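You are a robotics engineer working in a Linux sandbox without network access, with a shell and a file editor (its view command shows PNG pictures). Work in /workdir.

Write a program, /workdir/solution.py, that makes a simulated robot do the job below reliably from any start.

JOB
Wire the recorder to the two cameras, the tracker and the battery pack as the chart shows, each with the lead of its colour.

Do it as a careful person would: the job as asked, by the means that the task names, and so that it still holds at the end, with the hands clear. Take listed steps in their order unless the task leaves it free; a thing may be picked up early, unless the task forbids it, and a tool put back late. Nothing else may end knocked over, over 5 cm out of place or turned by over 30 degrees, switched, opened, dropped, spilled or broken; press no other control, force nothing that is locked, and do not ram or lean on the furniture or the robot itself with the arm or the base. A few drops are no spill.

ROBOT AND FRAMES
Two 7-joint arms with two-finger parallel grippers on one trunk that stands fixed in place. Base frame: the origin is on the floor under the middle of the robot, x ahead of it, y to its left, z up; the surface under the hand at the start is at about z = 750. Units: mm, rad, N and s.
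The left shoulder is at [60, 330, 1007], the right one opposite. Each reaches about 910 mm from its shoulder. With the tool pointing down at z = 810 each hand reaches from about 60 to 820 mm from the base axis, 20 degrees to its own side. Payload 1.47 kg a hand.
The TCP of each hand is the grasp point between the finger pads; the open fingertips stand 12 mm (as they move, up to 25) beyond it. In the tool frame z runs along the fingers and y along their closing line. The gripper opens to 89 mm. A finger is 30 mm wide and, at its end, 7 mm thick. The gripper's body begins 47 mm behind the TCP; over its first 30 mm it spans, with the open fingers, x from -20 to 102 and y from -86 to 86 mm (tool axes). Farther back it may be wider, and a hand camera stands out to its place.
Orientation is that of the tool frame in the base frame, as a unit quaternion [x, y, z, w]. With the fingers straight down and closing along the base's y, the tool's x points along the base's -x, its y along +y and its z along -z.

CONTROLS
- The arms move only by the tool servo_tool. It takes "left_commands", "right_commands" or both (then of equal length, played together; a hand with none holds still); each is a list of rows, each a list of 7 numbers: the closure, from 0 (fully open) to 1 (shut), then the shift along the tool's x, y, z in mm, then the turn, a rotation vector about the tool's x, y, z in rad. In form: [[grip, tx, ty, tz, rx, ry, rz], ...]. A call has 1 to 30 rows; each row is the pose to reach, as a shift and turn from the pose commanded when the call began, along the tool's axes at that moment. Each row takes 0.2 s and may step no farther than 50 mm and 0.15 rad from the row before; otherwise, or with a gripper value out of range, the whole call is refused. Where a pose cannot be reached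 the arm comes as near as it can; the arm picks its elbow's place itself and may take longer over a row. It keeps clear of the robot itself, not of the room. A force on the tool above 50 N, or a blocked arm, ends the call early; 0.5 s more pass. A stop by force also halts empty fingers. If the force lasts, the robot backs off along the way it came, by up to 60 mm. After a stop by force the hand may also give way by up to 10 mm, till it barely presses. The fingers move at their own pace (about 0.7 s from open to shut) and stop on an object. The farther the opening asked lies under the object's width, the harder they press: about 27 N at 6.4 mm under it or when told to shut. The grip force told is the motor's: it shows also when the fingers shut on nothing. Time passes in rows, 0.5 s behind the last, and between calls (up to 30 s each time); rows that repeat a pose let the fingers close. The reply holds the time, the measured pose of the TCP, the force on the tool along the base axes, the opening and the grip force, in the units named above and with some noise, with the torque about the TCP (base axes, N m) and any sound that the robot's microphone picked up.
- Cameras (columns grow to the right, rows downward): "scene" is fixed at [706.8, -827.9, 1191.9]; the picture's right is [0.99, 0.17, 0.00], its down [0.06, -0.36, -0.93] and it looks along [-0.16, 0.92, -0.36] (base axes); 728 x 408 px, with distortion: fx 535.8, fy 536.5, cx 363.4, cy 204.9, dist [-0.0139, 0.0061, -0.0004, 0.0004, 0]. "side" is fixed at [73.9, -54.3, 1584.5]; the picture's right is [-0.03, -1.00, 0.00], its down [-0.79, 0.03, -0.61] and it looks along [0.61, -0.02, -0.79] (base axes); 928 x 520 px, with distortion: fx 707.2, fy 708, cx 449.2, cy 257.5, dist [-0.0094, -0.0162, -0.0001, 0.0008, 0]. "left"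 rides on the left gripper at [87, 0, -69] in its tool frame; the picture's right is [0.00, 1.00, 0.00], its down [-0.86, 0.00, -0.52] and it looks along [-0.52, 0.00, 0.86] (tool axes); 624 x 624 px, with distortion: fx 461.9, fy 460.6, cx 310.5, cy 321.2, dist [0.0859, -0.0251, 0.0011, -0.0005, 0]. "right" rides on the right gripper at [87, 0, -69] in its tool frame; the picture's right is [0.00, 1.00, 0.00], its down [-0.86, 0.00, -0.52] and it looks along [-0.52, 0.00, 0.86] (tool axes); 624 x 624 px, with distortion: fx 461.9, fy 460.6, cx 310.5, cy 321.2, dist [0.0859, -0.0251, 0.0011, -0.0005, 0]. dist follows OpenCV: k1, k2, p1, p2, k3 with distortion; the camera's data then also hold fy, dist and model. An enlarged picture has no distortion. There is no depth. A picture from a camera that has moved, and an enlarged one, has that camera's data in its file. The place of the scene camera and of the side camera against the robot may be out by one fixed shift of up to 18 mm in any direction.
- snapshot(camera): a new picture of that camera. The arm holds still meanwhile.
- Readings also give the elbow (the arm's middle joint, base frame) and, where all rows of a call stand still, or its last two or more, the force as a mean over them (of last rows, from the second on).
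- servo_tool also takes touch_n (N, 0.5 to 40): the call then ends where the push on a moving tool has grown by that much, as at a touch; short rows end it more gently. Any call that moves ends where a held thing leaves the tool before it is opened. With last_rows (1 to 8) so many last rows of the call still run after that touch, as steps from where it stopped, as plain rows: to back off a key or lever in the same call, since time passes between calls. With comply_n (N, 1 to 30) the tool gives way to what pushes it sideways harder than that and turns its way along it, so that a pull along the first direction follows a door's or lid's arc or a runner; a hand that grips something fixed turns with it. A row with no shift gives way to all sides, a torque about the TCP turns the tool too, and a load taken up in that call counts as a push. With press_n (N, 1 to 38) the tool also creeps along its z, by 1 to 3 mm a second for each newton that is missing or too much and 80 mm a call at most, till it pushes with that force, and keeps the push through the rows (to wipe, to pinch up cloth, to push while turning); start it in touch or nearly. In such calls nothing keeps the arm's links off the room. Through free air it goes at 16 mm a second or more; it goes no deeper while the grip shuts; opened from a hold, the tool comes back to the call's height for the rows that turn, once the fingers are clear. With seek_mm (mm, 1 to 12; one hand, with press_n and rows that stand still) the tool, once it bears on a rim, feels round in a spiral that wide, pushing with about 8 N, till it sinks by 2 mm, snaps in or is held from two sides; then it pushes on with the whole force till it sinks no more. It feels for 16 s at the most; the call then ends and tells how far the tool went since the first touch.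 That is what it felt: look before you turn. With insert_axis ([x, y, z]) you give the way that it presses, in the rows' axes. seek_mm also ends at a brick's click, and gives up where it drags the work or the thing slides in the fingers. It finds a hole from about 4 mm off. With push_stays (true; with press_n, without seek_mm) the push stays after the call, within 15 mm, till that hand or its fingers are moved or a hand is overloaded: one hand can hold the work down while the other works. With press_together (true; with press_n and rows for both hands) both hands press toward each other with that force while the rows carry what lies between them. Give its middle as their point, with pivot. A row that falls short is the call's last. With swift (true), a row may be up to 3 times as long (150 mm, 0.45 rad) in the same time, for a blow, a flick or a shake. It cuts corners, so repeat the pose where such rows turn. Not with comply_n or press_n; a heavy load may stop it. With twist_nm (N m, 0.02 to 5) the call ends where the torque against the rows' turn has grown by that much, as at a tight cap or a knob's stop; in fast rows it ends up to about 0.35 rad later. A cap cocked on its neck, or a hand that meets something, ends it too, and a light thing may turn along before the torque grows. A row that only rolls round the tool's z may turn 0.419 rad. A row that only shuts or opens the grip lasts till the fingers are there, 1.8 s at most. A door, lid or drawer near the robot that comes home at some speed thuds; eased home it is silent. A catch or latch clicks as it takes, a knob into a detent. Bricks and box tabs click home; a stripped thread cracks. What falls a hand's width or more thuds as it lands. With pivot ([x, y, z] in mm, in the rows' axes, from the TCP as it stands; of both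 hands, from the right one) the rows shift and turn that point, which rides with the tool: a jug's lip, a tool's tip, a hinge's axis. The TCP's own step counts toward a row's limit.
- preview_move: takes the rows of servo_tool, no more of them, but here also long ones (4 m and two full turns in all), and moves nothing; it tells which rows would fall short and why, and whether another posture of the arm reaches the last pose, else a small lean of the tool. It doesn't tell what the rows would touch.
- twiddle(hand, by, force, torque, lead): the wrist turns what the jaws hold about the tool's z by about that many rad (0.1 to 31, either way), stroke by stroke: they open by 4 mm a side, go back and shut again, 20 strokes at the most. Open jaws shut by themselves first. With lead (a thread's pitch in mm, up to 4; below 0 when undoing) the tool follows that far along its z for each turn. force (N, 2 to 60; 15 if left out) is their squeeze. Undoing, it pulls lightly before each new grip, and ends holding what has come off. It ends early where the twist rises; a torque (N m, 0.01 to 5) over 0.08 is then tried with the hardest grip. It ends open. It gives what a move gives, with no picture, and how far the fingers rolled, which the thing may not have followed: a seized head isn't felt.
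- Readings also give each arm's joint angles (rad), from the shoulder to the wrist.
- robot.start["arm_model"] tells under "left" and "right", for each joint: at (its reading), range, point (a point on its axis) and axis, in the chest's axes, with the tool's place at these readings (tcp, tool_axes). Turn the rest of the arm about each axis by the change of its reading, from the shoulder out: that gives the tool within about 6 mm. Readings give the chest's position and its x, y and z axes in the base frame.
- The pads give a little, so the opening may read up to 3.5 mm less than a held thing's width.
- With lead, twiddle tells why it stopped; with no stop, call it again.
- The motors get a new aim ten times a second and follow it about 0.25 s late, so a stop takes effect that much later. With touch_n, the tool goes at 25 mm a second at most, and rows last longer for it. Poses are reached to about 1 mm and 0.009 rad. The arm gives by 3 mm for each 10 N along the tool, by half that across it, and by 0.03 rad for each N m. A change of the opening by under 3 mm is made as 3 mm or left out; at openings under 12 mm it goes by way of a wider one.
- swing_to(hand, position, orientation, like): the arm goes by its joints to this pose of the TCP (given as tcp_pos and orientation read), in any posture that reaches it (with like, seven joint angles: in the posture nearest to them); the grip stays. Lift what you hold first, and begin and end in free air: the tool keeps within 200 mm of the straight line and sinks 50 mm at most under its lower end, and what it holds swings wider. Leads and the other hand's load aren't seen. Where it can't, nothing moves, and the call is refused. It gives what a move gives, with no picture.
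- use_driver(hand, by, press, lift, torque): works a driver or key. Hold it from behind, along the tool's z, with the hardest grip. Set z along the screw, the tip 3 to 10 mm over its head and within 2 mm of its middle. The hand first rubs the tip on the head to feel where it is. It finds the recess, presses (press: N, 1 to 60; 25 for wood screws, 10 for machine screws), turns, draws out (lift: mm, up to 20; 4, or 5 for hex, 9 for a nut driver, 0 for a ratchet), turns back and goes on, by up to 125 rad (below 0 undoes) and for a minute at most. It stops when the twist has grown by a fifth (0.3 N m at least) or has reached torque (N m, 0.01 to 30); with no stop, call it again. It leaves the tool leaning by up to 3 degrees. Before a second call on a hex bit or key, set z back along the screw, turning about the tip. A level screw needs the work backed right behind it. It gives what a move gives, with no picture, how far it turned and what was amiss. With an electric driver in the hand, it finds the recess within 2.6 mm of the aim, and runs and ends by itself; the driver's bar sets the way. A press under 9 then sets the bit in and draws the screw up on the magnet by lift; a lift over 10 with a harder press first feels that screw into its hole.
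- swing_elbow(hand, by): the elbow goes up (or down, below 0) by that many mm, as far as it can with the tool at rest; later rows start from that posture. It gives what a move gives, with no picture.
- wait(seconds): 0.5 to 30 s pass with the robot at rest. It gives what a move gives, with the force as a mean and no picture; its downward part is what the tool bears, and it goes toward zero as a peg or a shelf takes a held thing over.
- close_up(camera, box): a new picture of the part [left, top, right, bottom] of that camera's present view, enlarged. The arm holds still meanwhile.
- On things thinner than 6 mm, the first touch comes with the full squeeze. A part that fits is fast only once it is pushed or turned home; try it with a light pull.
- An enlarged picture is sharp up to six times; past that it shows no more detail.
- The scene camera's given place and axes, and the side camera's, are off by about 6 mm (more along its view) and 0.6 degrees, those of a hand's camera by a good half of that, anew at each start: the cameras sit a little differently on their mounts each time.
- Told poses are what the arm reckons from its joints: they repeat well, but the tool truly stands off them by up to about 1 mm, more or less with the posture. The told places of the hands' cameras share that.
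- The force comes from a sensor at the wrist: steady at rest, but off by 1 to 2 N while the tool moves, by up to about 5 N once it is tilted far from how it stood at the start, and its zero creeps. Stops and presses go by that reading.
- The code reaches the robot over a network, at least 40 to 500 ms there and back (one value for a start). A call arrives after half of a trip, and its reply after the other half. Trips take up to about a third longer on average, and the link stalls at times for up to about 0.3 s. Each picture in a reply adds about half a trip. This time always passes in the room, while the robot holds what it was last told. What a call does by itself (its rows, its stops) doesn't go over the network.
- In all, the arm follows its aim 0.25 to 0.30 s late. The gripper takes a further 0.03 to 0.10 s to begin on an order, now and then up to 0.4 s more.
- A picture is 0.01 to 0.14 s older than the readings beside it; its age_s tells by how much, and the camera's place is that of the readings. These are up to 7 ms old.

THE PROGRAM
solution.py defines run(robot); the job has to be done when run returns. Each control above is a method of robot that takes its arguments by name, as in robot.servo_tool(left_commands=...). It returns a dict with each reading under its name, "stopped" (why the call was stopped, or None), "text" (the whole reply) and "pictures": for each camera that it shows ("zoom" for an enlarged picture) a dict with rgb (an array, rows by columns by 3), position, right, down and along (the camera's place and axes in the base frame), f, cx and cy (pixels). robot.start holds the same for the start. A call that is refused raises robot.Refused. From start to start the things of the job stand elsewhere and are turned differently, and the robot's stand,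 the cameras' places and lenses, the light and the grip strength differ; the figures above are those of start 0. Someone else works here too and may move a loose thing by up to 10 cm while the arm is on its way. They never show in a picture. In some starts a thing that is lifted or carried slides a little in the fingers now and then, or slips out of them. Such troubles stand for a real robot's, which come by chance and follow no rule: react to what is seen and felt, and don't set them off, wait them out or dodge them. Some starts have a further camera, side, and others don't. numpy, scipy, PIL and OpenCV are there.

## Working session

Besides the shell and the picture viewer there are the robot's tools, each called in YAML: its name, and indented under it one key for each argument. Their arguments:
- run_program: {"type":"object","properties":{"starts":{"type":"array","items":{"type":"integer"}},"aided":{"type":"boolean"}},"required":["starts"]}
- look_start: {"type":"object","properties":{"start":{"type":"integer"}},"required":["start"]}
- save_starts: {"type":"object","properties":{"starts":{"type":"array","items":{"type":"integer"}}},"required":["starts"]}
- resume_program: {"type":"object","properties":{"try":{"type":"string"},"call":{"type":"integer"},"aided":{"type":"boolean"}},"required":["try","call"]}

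Start 0 reads:
time_s: 0.0
left_tcp_pos: [424.1, 185.4, 1019.3]
left_orientation: [-0.001, 1.0, 0.0, 0.0]
left_contact_force: [0.0, 0.0, 0.0]
left_moment: [0.0, 0.0, 0.0]
left_gripper_width: 88.8
left_finger_force: 0.0
left_joint angles: [1.14, -0.377, -0.658, 2.18, -0.237, 1.272, -2.552]
left_elbow: [59.9, 405.8, 1294.9]
right_tcp_pos: [444.1, -232.5, 1088.4]
right_orientation: [0.001, 1.0, -0.001, 0.001]
right_contact_force: [0.0, 0.0, 0.0]
right_moment: [0.0, 0.0, 0.0]
right_gripper_width: 88.8
right_finger_force: 0.0
right_joint angles: [1.541, -0.599, -0.944, 1.951, -0.476, 1.571, -2.45]
right_elbow: [98.1, -471.0, 1266.1]
chest position: [-0.1, 0.1, 1006.9]
chest axes: [[1.0, -0.0002, 0.0], [0.0002, 1.0, 0.0], [0.0, 0.0, 1.0]]
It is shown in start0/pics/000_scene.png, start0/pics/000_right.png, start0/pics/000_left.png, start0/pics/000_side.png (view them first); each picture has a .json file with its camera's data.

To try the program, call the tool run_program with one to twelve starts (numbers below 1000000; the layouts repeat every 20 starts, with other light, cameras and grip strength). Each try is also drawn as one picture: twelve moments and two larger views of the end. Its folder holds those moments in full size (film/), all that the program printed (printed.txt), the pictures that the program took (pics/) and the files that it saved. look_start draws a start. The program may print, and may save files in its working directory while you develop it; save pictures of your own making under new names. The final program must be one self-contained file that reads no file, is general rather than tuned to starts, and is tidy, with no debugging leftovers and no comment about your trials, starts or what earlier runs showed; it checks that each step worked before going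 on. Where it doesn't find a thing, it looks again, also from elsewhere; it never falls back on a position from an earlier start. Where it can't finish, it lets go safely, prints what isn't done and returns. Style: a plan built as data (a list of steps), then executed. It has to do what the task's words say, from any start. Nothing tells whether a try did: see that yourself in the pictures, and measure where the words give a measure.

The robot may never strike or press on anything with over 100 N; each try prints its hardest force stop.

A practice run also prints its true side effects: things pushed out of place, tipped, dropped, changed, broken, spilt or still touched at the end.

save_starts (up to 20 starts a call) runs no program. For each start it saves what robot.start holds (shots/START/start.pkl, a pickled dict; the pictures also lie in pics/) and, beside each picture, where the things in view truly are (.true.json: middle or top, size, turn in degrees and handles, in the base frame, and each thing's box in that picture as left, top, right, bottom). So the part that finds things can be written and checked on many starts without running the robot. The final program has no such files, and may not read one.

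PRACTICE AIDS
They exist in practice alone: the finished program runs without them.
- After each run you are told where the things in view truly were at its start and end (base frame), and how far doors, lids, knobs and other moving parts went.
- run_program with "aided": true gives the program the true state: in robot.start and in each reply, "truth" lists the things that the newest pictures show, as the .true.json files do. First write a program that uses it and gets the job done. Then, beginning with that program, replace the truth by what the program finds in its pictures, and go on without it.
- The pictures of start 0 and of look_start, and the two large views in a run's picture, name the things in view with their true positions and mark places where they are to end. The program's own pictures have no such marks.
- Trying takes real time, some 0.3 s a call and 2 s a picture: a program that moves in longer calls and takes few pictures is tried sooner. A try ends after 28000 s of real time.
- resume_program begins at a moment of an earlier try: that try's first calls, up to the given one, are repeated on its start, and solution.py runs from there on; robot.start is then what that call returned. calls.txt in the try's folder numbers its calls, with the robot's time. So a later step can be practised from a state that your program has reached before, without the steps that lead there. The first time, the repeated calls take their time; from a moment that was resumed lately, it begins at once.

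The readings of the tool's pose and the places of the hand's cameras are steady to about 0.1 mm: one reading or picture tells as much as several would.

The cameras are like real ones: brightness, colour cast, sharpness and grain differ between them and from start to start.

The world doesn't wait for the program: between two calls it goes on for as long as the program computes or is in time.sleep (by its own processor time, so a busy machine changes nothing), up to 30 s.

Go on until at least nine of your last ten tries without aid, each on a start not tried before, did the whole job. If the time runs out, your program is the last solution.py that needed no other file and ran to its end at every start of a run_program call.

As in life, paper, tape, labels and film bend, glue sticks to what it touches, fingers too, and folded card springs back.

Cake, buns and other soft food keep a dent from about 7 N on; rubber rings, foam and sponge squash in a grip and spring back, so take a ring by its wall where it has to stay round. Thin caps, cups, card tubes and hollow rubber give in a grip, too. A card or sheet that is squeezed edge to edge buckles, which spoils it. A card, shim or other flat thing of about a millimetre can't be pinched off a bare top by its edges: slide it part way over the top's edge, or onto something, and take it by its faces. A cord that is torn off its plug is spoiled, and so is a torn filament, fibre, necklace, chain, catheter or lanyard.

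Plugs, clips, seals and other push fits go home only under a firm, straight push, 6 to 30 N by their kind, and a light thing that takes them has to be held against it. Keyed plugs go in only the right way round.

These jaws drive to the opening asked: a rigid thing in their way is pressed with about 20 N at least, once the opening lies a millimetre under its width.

```bash
cd /workdir; ls -laR . | head -50; cat start0/pics/*.json; nproc; free -g; python3 -V
```

```text
.:
total 16
drwxr-xr-x  4 agent agent 4096 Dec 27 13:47 .
drwxr-xr-x 22 root  root  4096 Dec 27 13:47 ..
drwxr-xr-x  2 agent agent 4096 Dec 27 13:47 pics
drwxr-xr-x  3 agent agent 4096 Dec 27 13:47 start0

./pics:
total 8
drwxr-xr-x 2 agent agent 4096 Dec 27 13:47 .
drwxr-xr-x 4 agent agent 4096 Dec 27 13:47 ..

./start0:
total 12
drwxr-xr-x 3 agent agent 4096 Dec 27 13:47 .
drwxr-xr-x 4 agent agent 4096 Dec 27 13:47 ..
drwxr-xr-x 2 agent agent 4096 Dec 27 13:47 pics

./start0/pics:
total 2128
drwxr-xr-x 2 agent agent   4096 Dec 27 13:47 .
drwxr-xr-x 3 agent agent   4096 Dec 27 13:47 ..
-rw-r--r-- 1 agent agent    273 Jan  1  1970 000_left.json
-rw-r--r-- 1 agent agent 552847 Jan  1  1970 000_left.png
-rw-r--r-- 1 agent agent    273 Jan  1  1970 000_right.json
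-rw-r--r-- 1 agent agent 515691 Jan  1  1970 000_right.png
-rw-r--r-- 1 agent agent    274 Jan  1  1970 000_scene.json
-rw-r--r-- 1 agent agent 443913 Jan  1  1970 000_scene.png
-rw-r--r-- 1 agent agent    275 Jan  1  1970 000_side.json
-rw-r--r-- 1 agent agent 636702 Jan  1  1970 000_side.png
{"position": [337.8, 184.8, 1087.3], "right": [-0.0017, 1.0, -0.0001], "down": [0.8567, 0.0014, 0.5159], "along": [0.5159, 0.0008, -0.8567], "f": 461.9, "cx": 310.5, "cy": 321.2, "fy": 460.6, "dist": [0.0859, -0.0251, 0.0011, -0.0005, 0], "model": "radial", "age_s": 0.033}{"position": [357.1, -231.5, 1157.8], "right": [0.0018, 1.0, -0.0016], "down": [0.8554, -0.0008, 0.518], "along": [0.518, -0.0023, -0.8554], "f": 461.9, "cx": 310.5, "cy": 321.2, "fy": 460.6, "dist": [0.0859, -0.0251, 0.0011, -0.0005, 0], "model": "radial", "age_s": 0.042}{"position": [706.8, -827.9, 1191.9], "right": [0.9854, 0.1704, 0.0], "down": [0.0617, -0.3567, -0.9322], "along": [-0.1589, 0.9185, -0.362], "f": 535.8, "cx": 363.4, "cy": 204.9, "fy": 536.5, "dist": [-0.0139, 0.0061, -0.0004, 0.0004, 0], "model": "radial", "age_s": 0.059}{"position": [73.9, -54.3, 1584.5], "right": [-0.0346, -0.9994, 0.0], "down": [-0.7904, 0.0274, -0.612], "along": [0.6116, -0.0212, -0.7909], "f": 707.2, "cx": 449.2, "cy": 257.5, "fy": 708.0, "dist": [-0.0094, -0.0162, -0.0001, 0.0008, 0], "model": "radial", "age_s": 0.107}2
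               total        used        free      shared  buff/cache   available
Mem:               3           0           3           0           0           3
Swap:              0           0           0
Python 3.13.15
```

View /workdir/start0/pics/000_scene.png

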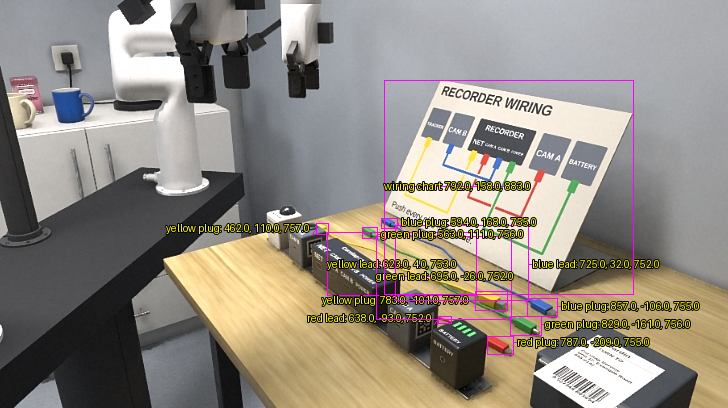

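View /workdir/start0/pics/000_side.png

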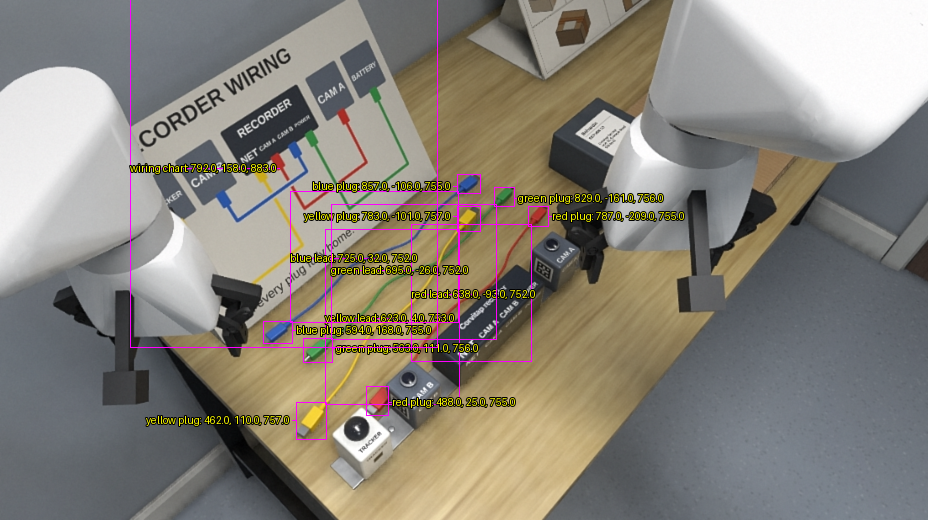

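View /workdir/start0/pics/000_left.png

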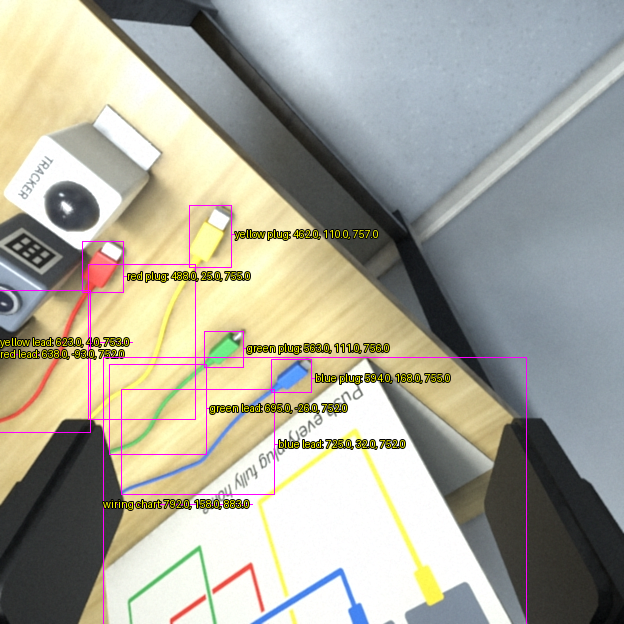

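View /workdir/start0/pics/000_right.png

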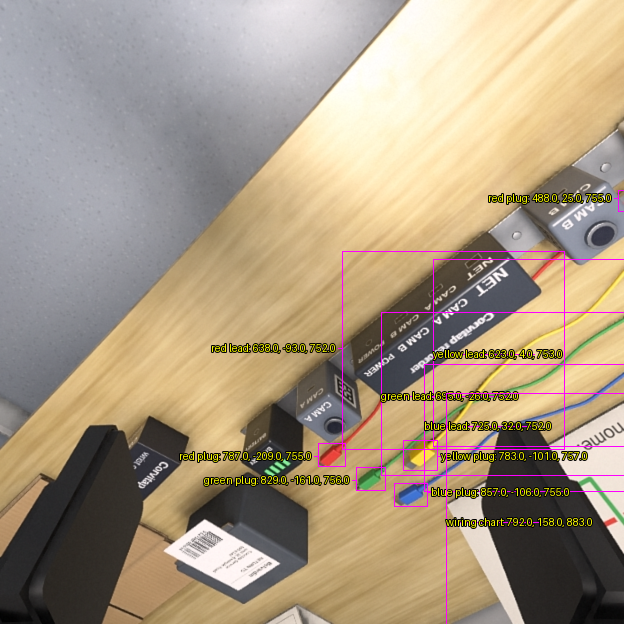

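save_starts:
  starts: [0,1,2,3,4,5,6,7,8,9,10,11,12,13,14,15,16,17,18,19]

```text
shots/0: start.pkl, pics/000_scene.true.json, pics/000_right.true.json, pics/000_left.true.json, pics/000_side.true.json
shots/1: start.pkl, pics/000_scene.true.json, pics/000_right.true.json, pics/000_left.true.json, pics/000_side.true.json
shots/2: start.pkl, pics/000_scene.true.json, pics/000_right.true.json, pics/000_left.true.json, pics/000_side.true.json
shots/3: start.pkl, pics/000_scene.true.json, pics/000_right.true.json, pics/000_left.true.json, pics/000_side.true.json
shots/4: start.pkl, pics/000_scene.true.json, pics/000_right.true.json, pics/000_left.true.json, pics/000_side.true.json
shots/5: start.pkl, pics/000_scene.true.json, pics/000_right.true.json, pics/000_left.true.json, pics/000_side.true.json
shots/6: start.pkl, pics/000_scene.true.json, pics/000_right.true.json, pics/000_left.true.json, pics/000_side.true.json
shots/7: start.pkl, pics/000_scene.true.json, pics/000_right.true.json, pics/000_left.true.json, pics/000_side.true.json
shots/8: start.pkl, pics/000_scene.true.json, pics/000_right.true.json, pics/000_left.true.json, pics/000_side.true.json
shots/9: start.pkl, pics/000_scene.true.json, pics/000_right.true.json, pics/000_left.true.json, pics/000_side.true.json
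shots/10: start.pkl, pics/000_scene.true.json, pics/000_right.true.json, pics/000_left.true.json, pics/000_side.true.json
shots/11: start.pkl, pics/000_scene.true.json, pics/000_right.true.json, pics/000_left.true.json, pics/000_side.true.json
shots/12: start.pkl, pics/000_scene.true.json, pics/000_right.true.json, pics/000_left.true.json, pics/000_side.true.json
shots/13: start.pkl, pics/000_scene.true.json, pics/000_right.true.json, pics/000_left.true.json, pics/000_side.true.json
shots/14: start.pkl, pics/000_scene.true.json, pics/000_right.true.json, pics/000_left.true.json, pics/000_side.true.json
shots/15: start.pkl, pics/000_scene.true.json, pics/000_right.true.json, pics/000_left.true.json, pics/000_side.true.json
shots/16: start.pkl, pics/000_scene.true.json, pics/000_right.true.json, pics/000_left.true.json, pics/000_side.true.json
shots/17: start.pkl, pics/000_scene.true.json, pics/000_right.true.json, pics/000_left.true.json, pics/000_side.true.json
shots/18: start.pkl, pics/000_scene.true.json, pics/000_right.true.json, pics/000_left.true.json, pics/000_side.true.json
shots/19: start.pkl, pics/000_scene.true.json, pics/000_right.true.json, pics/000_left.true.json, pics/000_side.true.json
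```

```bash
cd /workdir; ls shots/0 shots/0/pics; cat shots/0/pics/000_side.true.json; echo; python3 -c "
import pickle
s=pickle.load(open('shots/0/start.pkl','rb'))
for k,v in s.items():
    if k=='pictures':
        for c,p in v.items(): print(c,{a:(b if a!='rgb' else b.shape) for a,b in p.items()})
    else: print(k,':',v)
"; for i in $(seq 0 19); do echo $i $(ls shots/$i/pics/*.png | xargs -n1 basename); done; pip list 2>/dev/null; fc-list | head -30
```

```text
shots/0:
pics
start.pkl

shots/0/pics:
000_left.json
000_left.png
000_left.true.json
000_right.json
000_right.png
000_right.true.json
000_scene.json
000_scene.png
000_scene.true.json
000_side.json
000_side.png
000_side.true.json
{"time_s": 0.0, "things": [{"name": "yellow lead", "centre": [623.0, 4.0, 753.0], "corners": [[482.0, 97.0, 757.0], [482.0, 97.0, 757.0], [764.0, -88.0, 757.0], [764.0, -88.0, 757.0]], "top_z": 757.0, "box": [325, 229, 459, 404]}, {"name": "yellow plug", "centre": [783.0, -101.0, 757.0], "size": [16.0, 14.0, 51.0], "yaw": -126.0, "tilt": 90, "foot_top_z": [750.0, 764.0], "box": [457, 206, 480, 231]}, {"name": "yellow plug", "centre": [462.0, 110.0, 757.0], "size": [16.0, 14.0, 51.0], "yaw": 57.0, "tilt": 90, "foot_top_z": [750.0, 764.0], "box": [296, 402, 326, 439]}, {"name": "red lead", "centre": [638.0, -93.0, 752.0], "corners": [[505.0, 12.0, 755.0], [505.0, 12.0, 755.0], [771.0, -197.0, 755.0], [771.0, -197.0, 755.0]], "top_z": 755.0, "box": [411, 224, 531, 361]}, {"name": "red plug", "centre": [488.0, 25.0, 755.0], "size": [17.0, 11.0, 47.0], "yaw": 52.0, "tilt": 90, "foot_top_z": [750.0, 761.0], "box": [366, 386, 388, 415]}, {"name": "red plug", "centre": [787.0, -209.0, 755.0], "size": [14.0, 10.0, 44.0], "yaw": -128.0, "tilt": 90, "foot_top_z": [750.0, 760.0], "box": [528, 206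, 548, 226]}, {"name": "blue lead", "centre": [725.0, 32.0, 752.0], "corners": [[608.0, 153.0, 755.0], [842.0, -90.0, 755.0], [842.0, -90.0, 755.0], [608.0, 153.0, 755.0]], "top_z": 755.0, "box": [290, 191, 458, 322]}, {"name": "blue plug", "centre": [857.0, -106.0, 755.0], "size": [17.0, 11.0, 47.0], "yaw": -136.0, "tilt": 90, "foot_top_z": [750.0, 761.0], "box": [457, 174, 480, 193]}, {"name": "blue plug", "centre": [594.0, 168.0, 755.0], "size": [14.0, 10.0, 44.0], "yaw": 44.0, "tilt": 90, "foot_top_z": [750.0, 760.0], "box": [263, 321, 292, 343]}, {"name": "green lead", "centre": [695.0, -26.0, 752.0], "corners": [[578.0, 96.0, 756.0], [812.0, -147.0, 756.0], [812.0, -147.0, 756.0], [578.0, 96.0, 756.0]], "top_z": 756.0, "box": [331, 204, 496, 339]}, {"name": "green plug", "centre": [563.0, 111.0, 756.0], "size": [13.0, 13.0, 48.0], "yaw": 44.0, "tilt": 90, "foot_top_z": [750.0, 763.0], "box": [303, 338, 332, 362]}, {"name": "green plug", "centre": [829.0, -161.0, 756.0], "size": [13.0, 13.0, 48.0], "yaw": -132.0, "tilt": 90, "foot_top_z": [750.0, 763.0], "box": [494, 187, 514, 206]}, {"name": "wiring chart", "centre": [792.0, 158.0, 883.0], "size": [420.0, 193.0, 265.0], "yaw": -44.0, "tilt": 0, "foot_top_z": [750.0, 1015.0], "box": [130, -5, 437, 347]}]}
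stopped : None
text : time_s: 0.0
left_tcp_pos: [424.1, 185.4, 1019.3]
left_orientation: [-0.001, 1.0, 0.0, 0.0]
left_contact_force: [0.0, 0.0, 0.0]
left_moment: [0.0, 0.0, 0.0]
left_gripper_width: 88.8
left_finger_force: 0.0
left_joint angles: [1.14, -0.377, -0.658, 2.18, -0.237, 1.272, -2.552]
left_elbow: [59.9, 405.8, 1294.9]
right_tcp_pos: [444.1, -232.5, 1088.4]
right_orientation: [0.001, 1.0, -0.001, 0.001]
right_contact_force: [0.0, 0.0, 0.0]
right_moment: [0.0, 0.0, 0.0]
right_gripper_width: 88.8
right_finger_force: 0.0
right_joint angles: [1.541, -0.599, -0.944, 1.951, -0.476, 1.571, -2.45]
right_elbow: [98.1, -471.0, 1266.1]
chest position: [-0.1, 0.1, 1006.9]
chest axes: [[1.0, -0.0002, 0.0], [0.0002, 1.0, 0.0], [0.0, 0.0, 1.0]]
time_s : 0.0
left_tcp_pos : [424.1, 185.4, 1019.3]
left_orientation : [-0.001, 1.0, 0.0, 0.0]
left_contact_force : [0.0, 0.0, 0.0]
left_moment : [0.0, 0.0, 0.0]
left_gripper_width : 88.8
left_finger_force : 0.0
left_joint angles : [1.14, -0.377, -0.658, 2.18, -0.237, 1.272, -2.552]
left_elbow : [59.9, 405.8, 1294.9]
right_tcp_pos : [444.1, -232.5, 1088.4]
right_orientation : [0.001, 1.0, -0.001, 0.001]
right_contact_force : [0.0, 0.0, 0.0]
right_moment : [0.0, 0.0, 0.0]
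right_gripper_width : 88.8
right_finger_force : 0.0
right_joint angles : [1.541, -0.599, -0.944, 1.951, -0.476, 1.571, -2.45]
right_elbow : [98.1, -471.0, 1266.1]
chest position : [-0.1, 0.1, 1006.9]
chest axes : [[1.0, -0.0002, 0.0], [0.0002, 1.0, 0.0], [0.0, 0.0, 1.0]]
scene {'position': array([ 706.8, -827.9, 1191.9]), 'right': array([0.9854, 0.1704, 0.    ]), 'down': array([ 0.0617, -0.3567, -0.9322]), 'along': array([-0.1589,  0.9185, -0.362 ]), 'f': 535.8, 'cx': 363.4, 'cy': 204.9, 'fy': 536.5, 'dist': array([-0.0139,  0.0061, -0.0004,  0.0004,  0.    ]), 'model': 'radial', 'age_s': 0.059, 'rgb': (408, 728, 3)}
right {'position': array([ 357.1, -231.5, 1157.8]), 'right': array([ 0.0018,  1.    , -0.0016]), 'down': array([ 8.554e-01, -8.000e-04,  5.180e-01]), 'along': array([ 0.518 , -0.0023, -0.8554]), 'f': 461.9, 'cx': 310.5, 'cy': 321.2, 'fy': 460.6, 'dist': array([ 0.0859, -0.0251,  0.0011, -0.0005,  0.    ]), 'model': 'radial', 'age_s': 0.042, 'rgb': (624, 624, 3)}
left {'position': array([ 337.8,  184.8, 1087.3]), 'right': array([-1.7e-03,  1.0e+00, -1.0e-04]), 'down': array([0.8567, 0.0014, 0.5159]), 'along': array([ 5.159e-01,  8.000e-04, -8.567e-01]), 'f': 461.9, 'cx': 310.5, 'cy': 321.2, 'fy': 460.6, 'dist': array([ 0.0859, -0.0251,  0.0011, -0.0005,  0.    ]), 'model': 'radial', 'age_s': 0.033, 'rgb': (624, 624, 3)}
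side {'position': array([  73.9,  -54.3, 1584.5]), 'right': array([-0.0346, -0.9994,  0.    ]), 'down': array([-0.7904,  0.0274, -0.612 ]), 'along': array([ 0.6116, -0.0212, -0.7909]), 'f': 707.2, 'cx': 449.2, 'cy': 257.5, 'fy': 708.0, 'dist': array([-0.0094, -0.0162, -0.0001,  0.0008,  0.    ]), 'model': 'radial', 'age_s': 0.107, 'rgb': (520, 928, 3)}
arm_model : {'left': {'at': [1.14005, -0.37664, -0.65764, 2.18079, -0.23719, 1.27322, -2.55219], 'range': [[-3.05433, 3.05433], [-2.02458, 2.05949], [-3.05433, 3.05433], [-0.05236, 3.15905], [-3.05433, 3.05433], [-1.65806, 3.10669], [-3.05433, 3.05433]], 'point': [[60.0, 330.0, 0.0], [60.0, 330.0, 0.0], [15.0, 427.9, 272.5], [60.3, 406.2, 287.7], [361.2, 227.5, 259.0], [361.2, 227.5, 259.0], [424.3, 185.3, 162.0]], 'axis': [[0.0, 0.0, -1.0], [0.9086, 0.4176, 0.0], [0.1536, -0.3342, -0.9299], [0.4818, 0.847, -0.2248], [-0.7952, 0.5304, 0.294], [0.5548, 0.832, -0.0003], [0.0008, -0.0002, 1.0]], 'slides': [False, False, False, False, False, False, False], 'tcp': [424.2, 185.3, 12.2], 'tool_axes': [[-1.0, -0.0012, 0.0008], [-0.0012, 1.0, 0.0002], [-0.0008, 0.0002, -1.0]]}, 'right': {'at': [1.54043, -0.59935, -0.94422, 1.9518, -0.47682, 1.57027, -2.45009], 'range': [[-3.05433, 3.05433], [-2.02458, 2.05949], [-3.05433, 3.05433], [-0.05236, 3.15905], [-3.05433, 3.05433], [-1.65806, 3.10669], [-3.05433, 3.05433]], 'point': [[60.0, -330.0, 0.0], [60.0, -330.0, 0.0], [55.0, -495.2, 241.9], [98.3, -471.1, 259.3], [385.1, -280.6, 328.2], [385.1, -280.6, 328.2], [443.9, -232.4, 231.3]], 'axis': [[0.0, 0.0, 1.0], [-0.9995, 0.0303, 0.0], [-0.0171, -0.5639, 0.8257], [-0.5658, 0.6863, 0.457], [0.7716, 0.6361, 0.0001], [-0.6361, 0.7716, -0.0023], [0.0019, -0.0014, -1.0]], 'slides': [False, False, False, False, False, False, False], 'tcp': [444.2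, -232.6, 81.5], 'tool_axes': [[-1.0, 0.002, -0.0019], [0.002, 1.0, -0.0014], [0.0019, -0.0014, -1.0]]}}
0 000_left.png 000_right.png 000_scene.png 000_side.png
1 000_left.png 000_right.png 000_scene.png 000_side.png
2 000_left.png 000_right.png 000_scene.png 000_side.png
3 000_left.png 000_right.png 000_scene.png 000_side.png
4 000_left.png 000_right.png 000_scene.png 000_side.png
5 000_left.png 000_right.png 000_scene.png 000_side.png
6 000_left.png 000_right.png 000_scene.png 000_side.png
7 000_left.png 000_right.png 000_scene.png 000_side.png
8 000_left.png 000_right.png 000_scene.png 000_side.png
9 000_left.png 000_right.png 000_scene.png 000_side.png
10 000_left.png 000_right.png 000_scene.png 000_side.png
11 000_left.png 000_right.png 000_scene.png 000_side.png
12 000_left.png 000_right.png 000_scene.png 000_side.png
13 000_left.png 000_right.png 000_scene.png 000_side.png
14 000_left.png 000_right.png 000_scene.png 000_side.png
15 000_left.png 000_right.png 000_scene.png 000_side.png
16 000_left.png 000_right.png 000_scene.png 000_side.png
17 000_left.png 000_right.png 000_scene.png 000_side.png
18 000_left.png 000_right.png 000_scene.png 000_side.png
19 000_left.png 000_right.png 000_scene.png 000_side.pngbash: fc-list: command not found
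```

```bash
cd /workdir; mkdir -p v; python3 -c "
import pickle,numpy as np,cv2,scipy,PIL
print(np.__version__,cv2.__version__,scipy.__version__,PIL.__version__)
from PIL import Image
for g in range(5):
    ims=[]
    for i in range(g*4,g*4+4):
        s=pickle.load(open(f'shots/{i}/start.pkl','rb'))
        im=s['pictures']['side']['rgb'].copy()
        im=cv2.resize(im,(928,520))
        cv2.putText(im,str(i),(10,30),0,1,(255,0,0),2)
        ims.append(im)
        print(i,{c:(p['rgb'].shape,np.round(p['position']).tolist(),p['f']) for c,p in s['pictures'].items()})
    Image.fromarray(np.vstack([np.hstack(ims[:2]),np.hstack(ims[2:])])).save(f'v/side{g}.png')
"; python3 -c "import torch" ; python3 -c "import sklearn"; python3 -c "import matplotlib"; python3 -c "import mujoco"; which gcc g++ cc; find / -name "*.ttf" -o -name "*.otf" 2>/dev/null | head
```

```text
2.3.5 4.12.0 1.16.1 12.3.0
0 {'scene': ((408, 728, 3), [707.0, -828.0, 1192.0], 535.8), 'right': ((624, 624, 3), [357.0, -232.0, 1158.0], 461.9), 'left': ((624, 624, 3), [338.0, 185.0, 1087.0], 461.9), 'side': ((520, 928, 3), [74.0, -54.0, 1584.0], 707.2)}
1 {'scene': ((408, 728, 3), [-106.0, 159.0, 1256.0], 535.8), 'right': ((624, 624, 3), [312.0, -236.0, 1158.0], 461.9), 'left': ((624, 624, 3), [349.0, 155.0, 1097.0], 461.9), 'side': ((520, 928, 3), [718.0, -654.0, 1510.0], 680.2)}
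2 {'scene': ((408, 728, 3), [716.0, -834.0, 1253.0], 535.8), 'right': ((624, 624, 3), [320.0, -221.0, 1104.0], 461.9), 'left': ((624, 624, 3), [358.0, 128.0, 1098.0], 461.9), 'side': ((520, 928, 3), [855.0, -1150.0, 2057.0], 707.2)}
3 {'scene': ((408, 728, 3), [-163.0, 112.0, 1157.0], 535.8), 'right': ((624, 624, 3), [259.0, -186.0, 1190.0], 461.9), 'left': ((624, 624, 3), [359.0, 125.0, 1126.0], 461.9), 'side': ((520, 928, 3), [656.0, -798.0, 1351.0], 707.2)}
4 {'scene': ((408, 728, 3), [866.0, -789.0, 1204.0], 510.6), 'right': ((624, 624, 3), [348.0, -163.0, 1090.0], 461.9), 'left': ((624, 624, 3), [290.0, 107.0, 1142.0], 461.9), 'side': ((520, 928, 3), [872.0, -704.0, 1869.0], 707.2)}
5 {'scene': ((408, 728, 3), [931.0, -747.0, 1184.0], 515.4), 'right': ((624, 624, 3), [322.0, -218.0, 1121.0], 461.9), 'left': ((624, 624, 3), [335.0, 192.0, 1152.0], 461.9), 'side': ((520, 928, 3), [-60.0, 175.0, 1371.0], 707.2)}
6 {'scene': ((408, 728, 3), [694.0, -834.0, 1256.0], 535.8), 'right': ((624, 624, 3), [318.0, -223.0, 1118.0], 461.9), 'left': ((624, 624, 3), [286.0, 122.0, 1174.0], 461.9), 'side': ((520, 928, 3), [556.0, -393.0, 1698.0], 707.2)}
7 {'scene': ((408, 728, 3), [924.0, -754.0, 1222.0], 523.5), 'right': ((624, 624, 3), [330.0, -200.0, 1110.0], 461.9), 'left': ((624, 624, 3), [338.0, 185.0, 1122.0], 461.9), 'side': ((520, 928, 3), [838.0, -1076.0, 2118.0], 707.2)}
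8 {'scene': ((408, 728, 3), [-118.0, 177.0, 1269.0], 535.8), 'right': ((624, 624, 3), [276.0, -149.0, 1171.0], 461.9), 'left': ((624, 624, 3), [353.0, 145.0, 1129.0], 461.9), 'side': ((520, 928, 3), [700.0, -629.0, 1581.0], 665.3)}
9 {'scene': ((408, 728, 3), [-193.0, 187.0, 1108.0], 535.8), 'right': ((624, 624, 3), [344.0, -172.0, 1140.0], 461.9), 'left': ((624, 624, 3), [274.0, 152.0, 1179.0], 461.9), 'side': ((520, 928, 3), [884.0, -796.0, 1195.0], 702.0)}
10 {'scene': ((408, 728, 3), [700.0, -840.0, 1266.0], 535.8), 'right': ((624, 624, 3), [313.0, -231.0, 1120.0], 461.9), 'left': ((624, 624, 3), [336.0, 189.0, 1089.0], 461.9), 'side': ((520, 928, 3), [858.0, -1212.0, 2009.0], 707.2)}
11 {'scene': ((408, 728, 3), [735.0, -811.0, 1263.0], 519.2), 'right': ((624, 624, 3), [324.0, -210.0, 1165.0], 461.9), 'left': ((624, 624, 3), [282.0, 134.0, 1177.0], 461.9), 'side': ((520, 928, 3), [-86.0, -114.0, 1424.0], 707.2)}
12 {'scene': ((408, 728, 3), [746.0, -834.0, 1133.0], 528.6), 'right': ((624, 624, 3), [336.0, -191.0, 1128.0], 461.9), 'left': ((624, 624, 3), [283.0, 129.0, 1189.0], 461.9), 'side': ((520, 928, 3), [-79.0, 67.0, 1354.0], 707.2)}
13 {'scene': ((408, 728, 3), [646.0, -881.0, 1183.0], 535.8), 'right': ((624, 624, 3), [265.0, -170.0, 1172.0], 461.9), 'left': ((624, 624, 3), [291.0, 105.0, 1134.0], 461.9), 'side': ((520, 928, 3), [416.0, -393.0, 1684.0], 706.8)}
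14 {'scene': ((408, 728, 3), [762.0, -800.0, 1234.0], 531.3), 'right': ((624, 624, 3), [259.0, -186.0, 1179.0], 461.9), 'left': ((624, 624, 3), [354.0, 141.0, 1119.0], 461.9), 'side': ((520, 928, 3), [-100.0, -97.0, 1372.0], 707.2)}
15 {'scene': ((408, 728, 3), [601.0, -882.0, 1192.0], 535.8), 'right': ((624, 624, 3), [339.0, -185.0, 1118.0], 461.9), 'left': ((624, 624, 3), [272.0, 157.0, 1162.0], 461.9), 'side': ((520, 928, 3), [-100.0, 166.0, 1395.0], 707.2)}
16 {'scene': ((408, 728, 3), [891.0, -812.0, 1174.0], 535.8), 'right': ((624, 624, 3), [330.0, -202.0, 1112.0], 461.9), 'left': ((624, 624, 3), [348.0, 159.0, 1115.0], 461.9), 'side': ((520, 928, 3), [536.0, -395.0, 1692.0], 701.0)}
17 {'scene': ((408, 728, 3), [870.0, -785.0, 1275.0], 514.4), 'right': ((624, 624, 3), [326.0, -208.0, 1098.0], 461.9), 'left': ((624, 624, 3), [278.0, 142.0, 1154.0], 461.9), 'side': ((520, 928, 3), [87.0, -40.0, 1615.0], 707.2)}
18 {'scene': ((408, 728, 3), [951.0, -817.0, 1179.0], 535.8), 'right': ((624, 624, 3), [319.0, -222.0, 1102.0], 461.9), 'left': ((624, 624, 3), [289.0, 111.0, 1174.0], 461.9), 'side': ((520, 928, 3), [806.0, -933.0, 1759.0], 707.2)}
19 {'scene': ((408, 728, 3), [729.0, -822.0, 1239.0], 524.9), 'right': ((624, 624, 3), [337.0, -184.0, 1153.0], 461.9), 'left': ((624, 624, 3), [278.0, 144.0, 1179.0], 461.9), 'side': ((520, 928, 3), [775.0, -788.0, 1842.0], 707.2)}
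  File "<string>", line 1, in <module>
    import torch
ModuleNotFoundError: No module named 'torch'
Traceback (most recent call last):
  File "<string>", line 1, in <module>
    import sklearn
ModuleNotFoundError: No module named 'sklearn'
Traceback (most recent call last):
  File "<string>", line 1, in <module>
    import matplotlib
ModuleNotFoundError: No module named 'matplotlib'
which: no gcc in (/usr/local/sbin:/usr/local/bin:/usr/sbin:/usr/bin:/sbin:/bin)
which: no g++ in (/usr/local/sbin:/usr/local/bin:/usr/sbin:/usr/bin:/sbin:/bin)
which: no cc in (/usr/local/sbin:/usr/local/bin:/usr/sbin:/usr/bin:/sbin:/bin)
```

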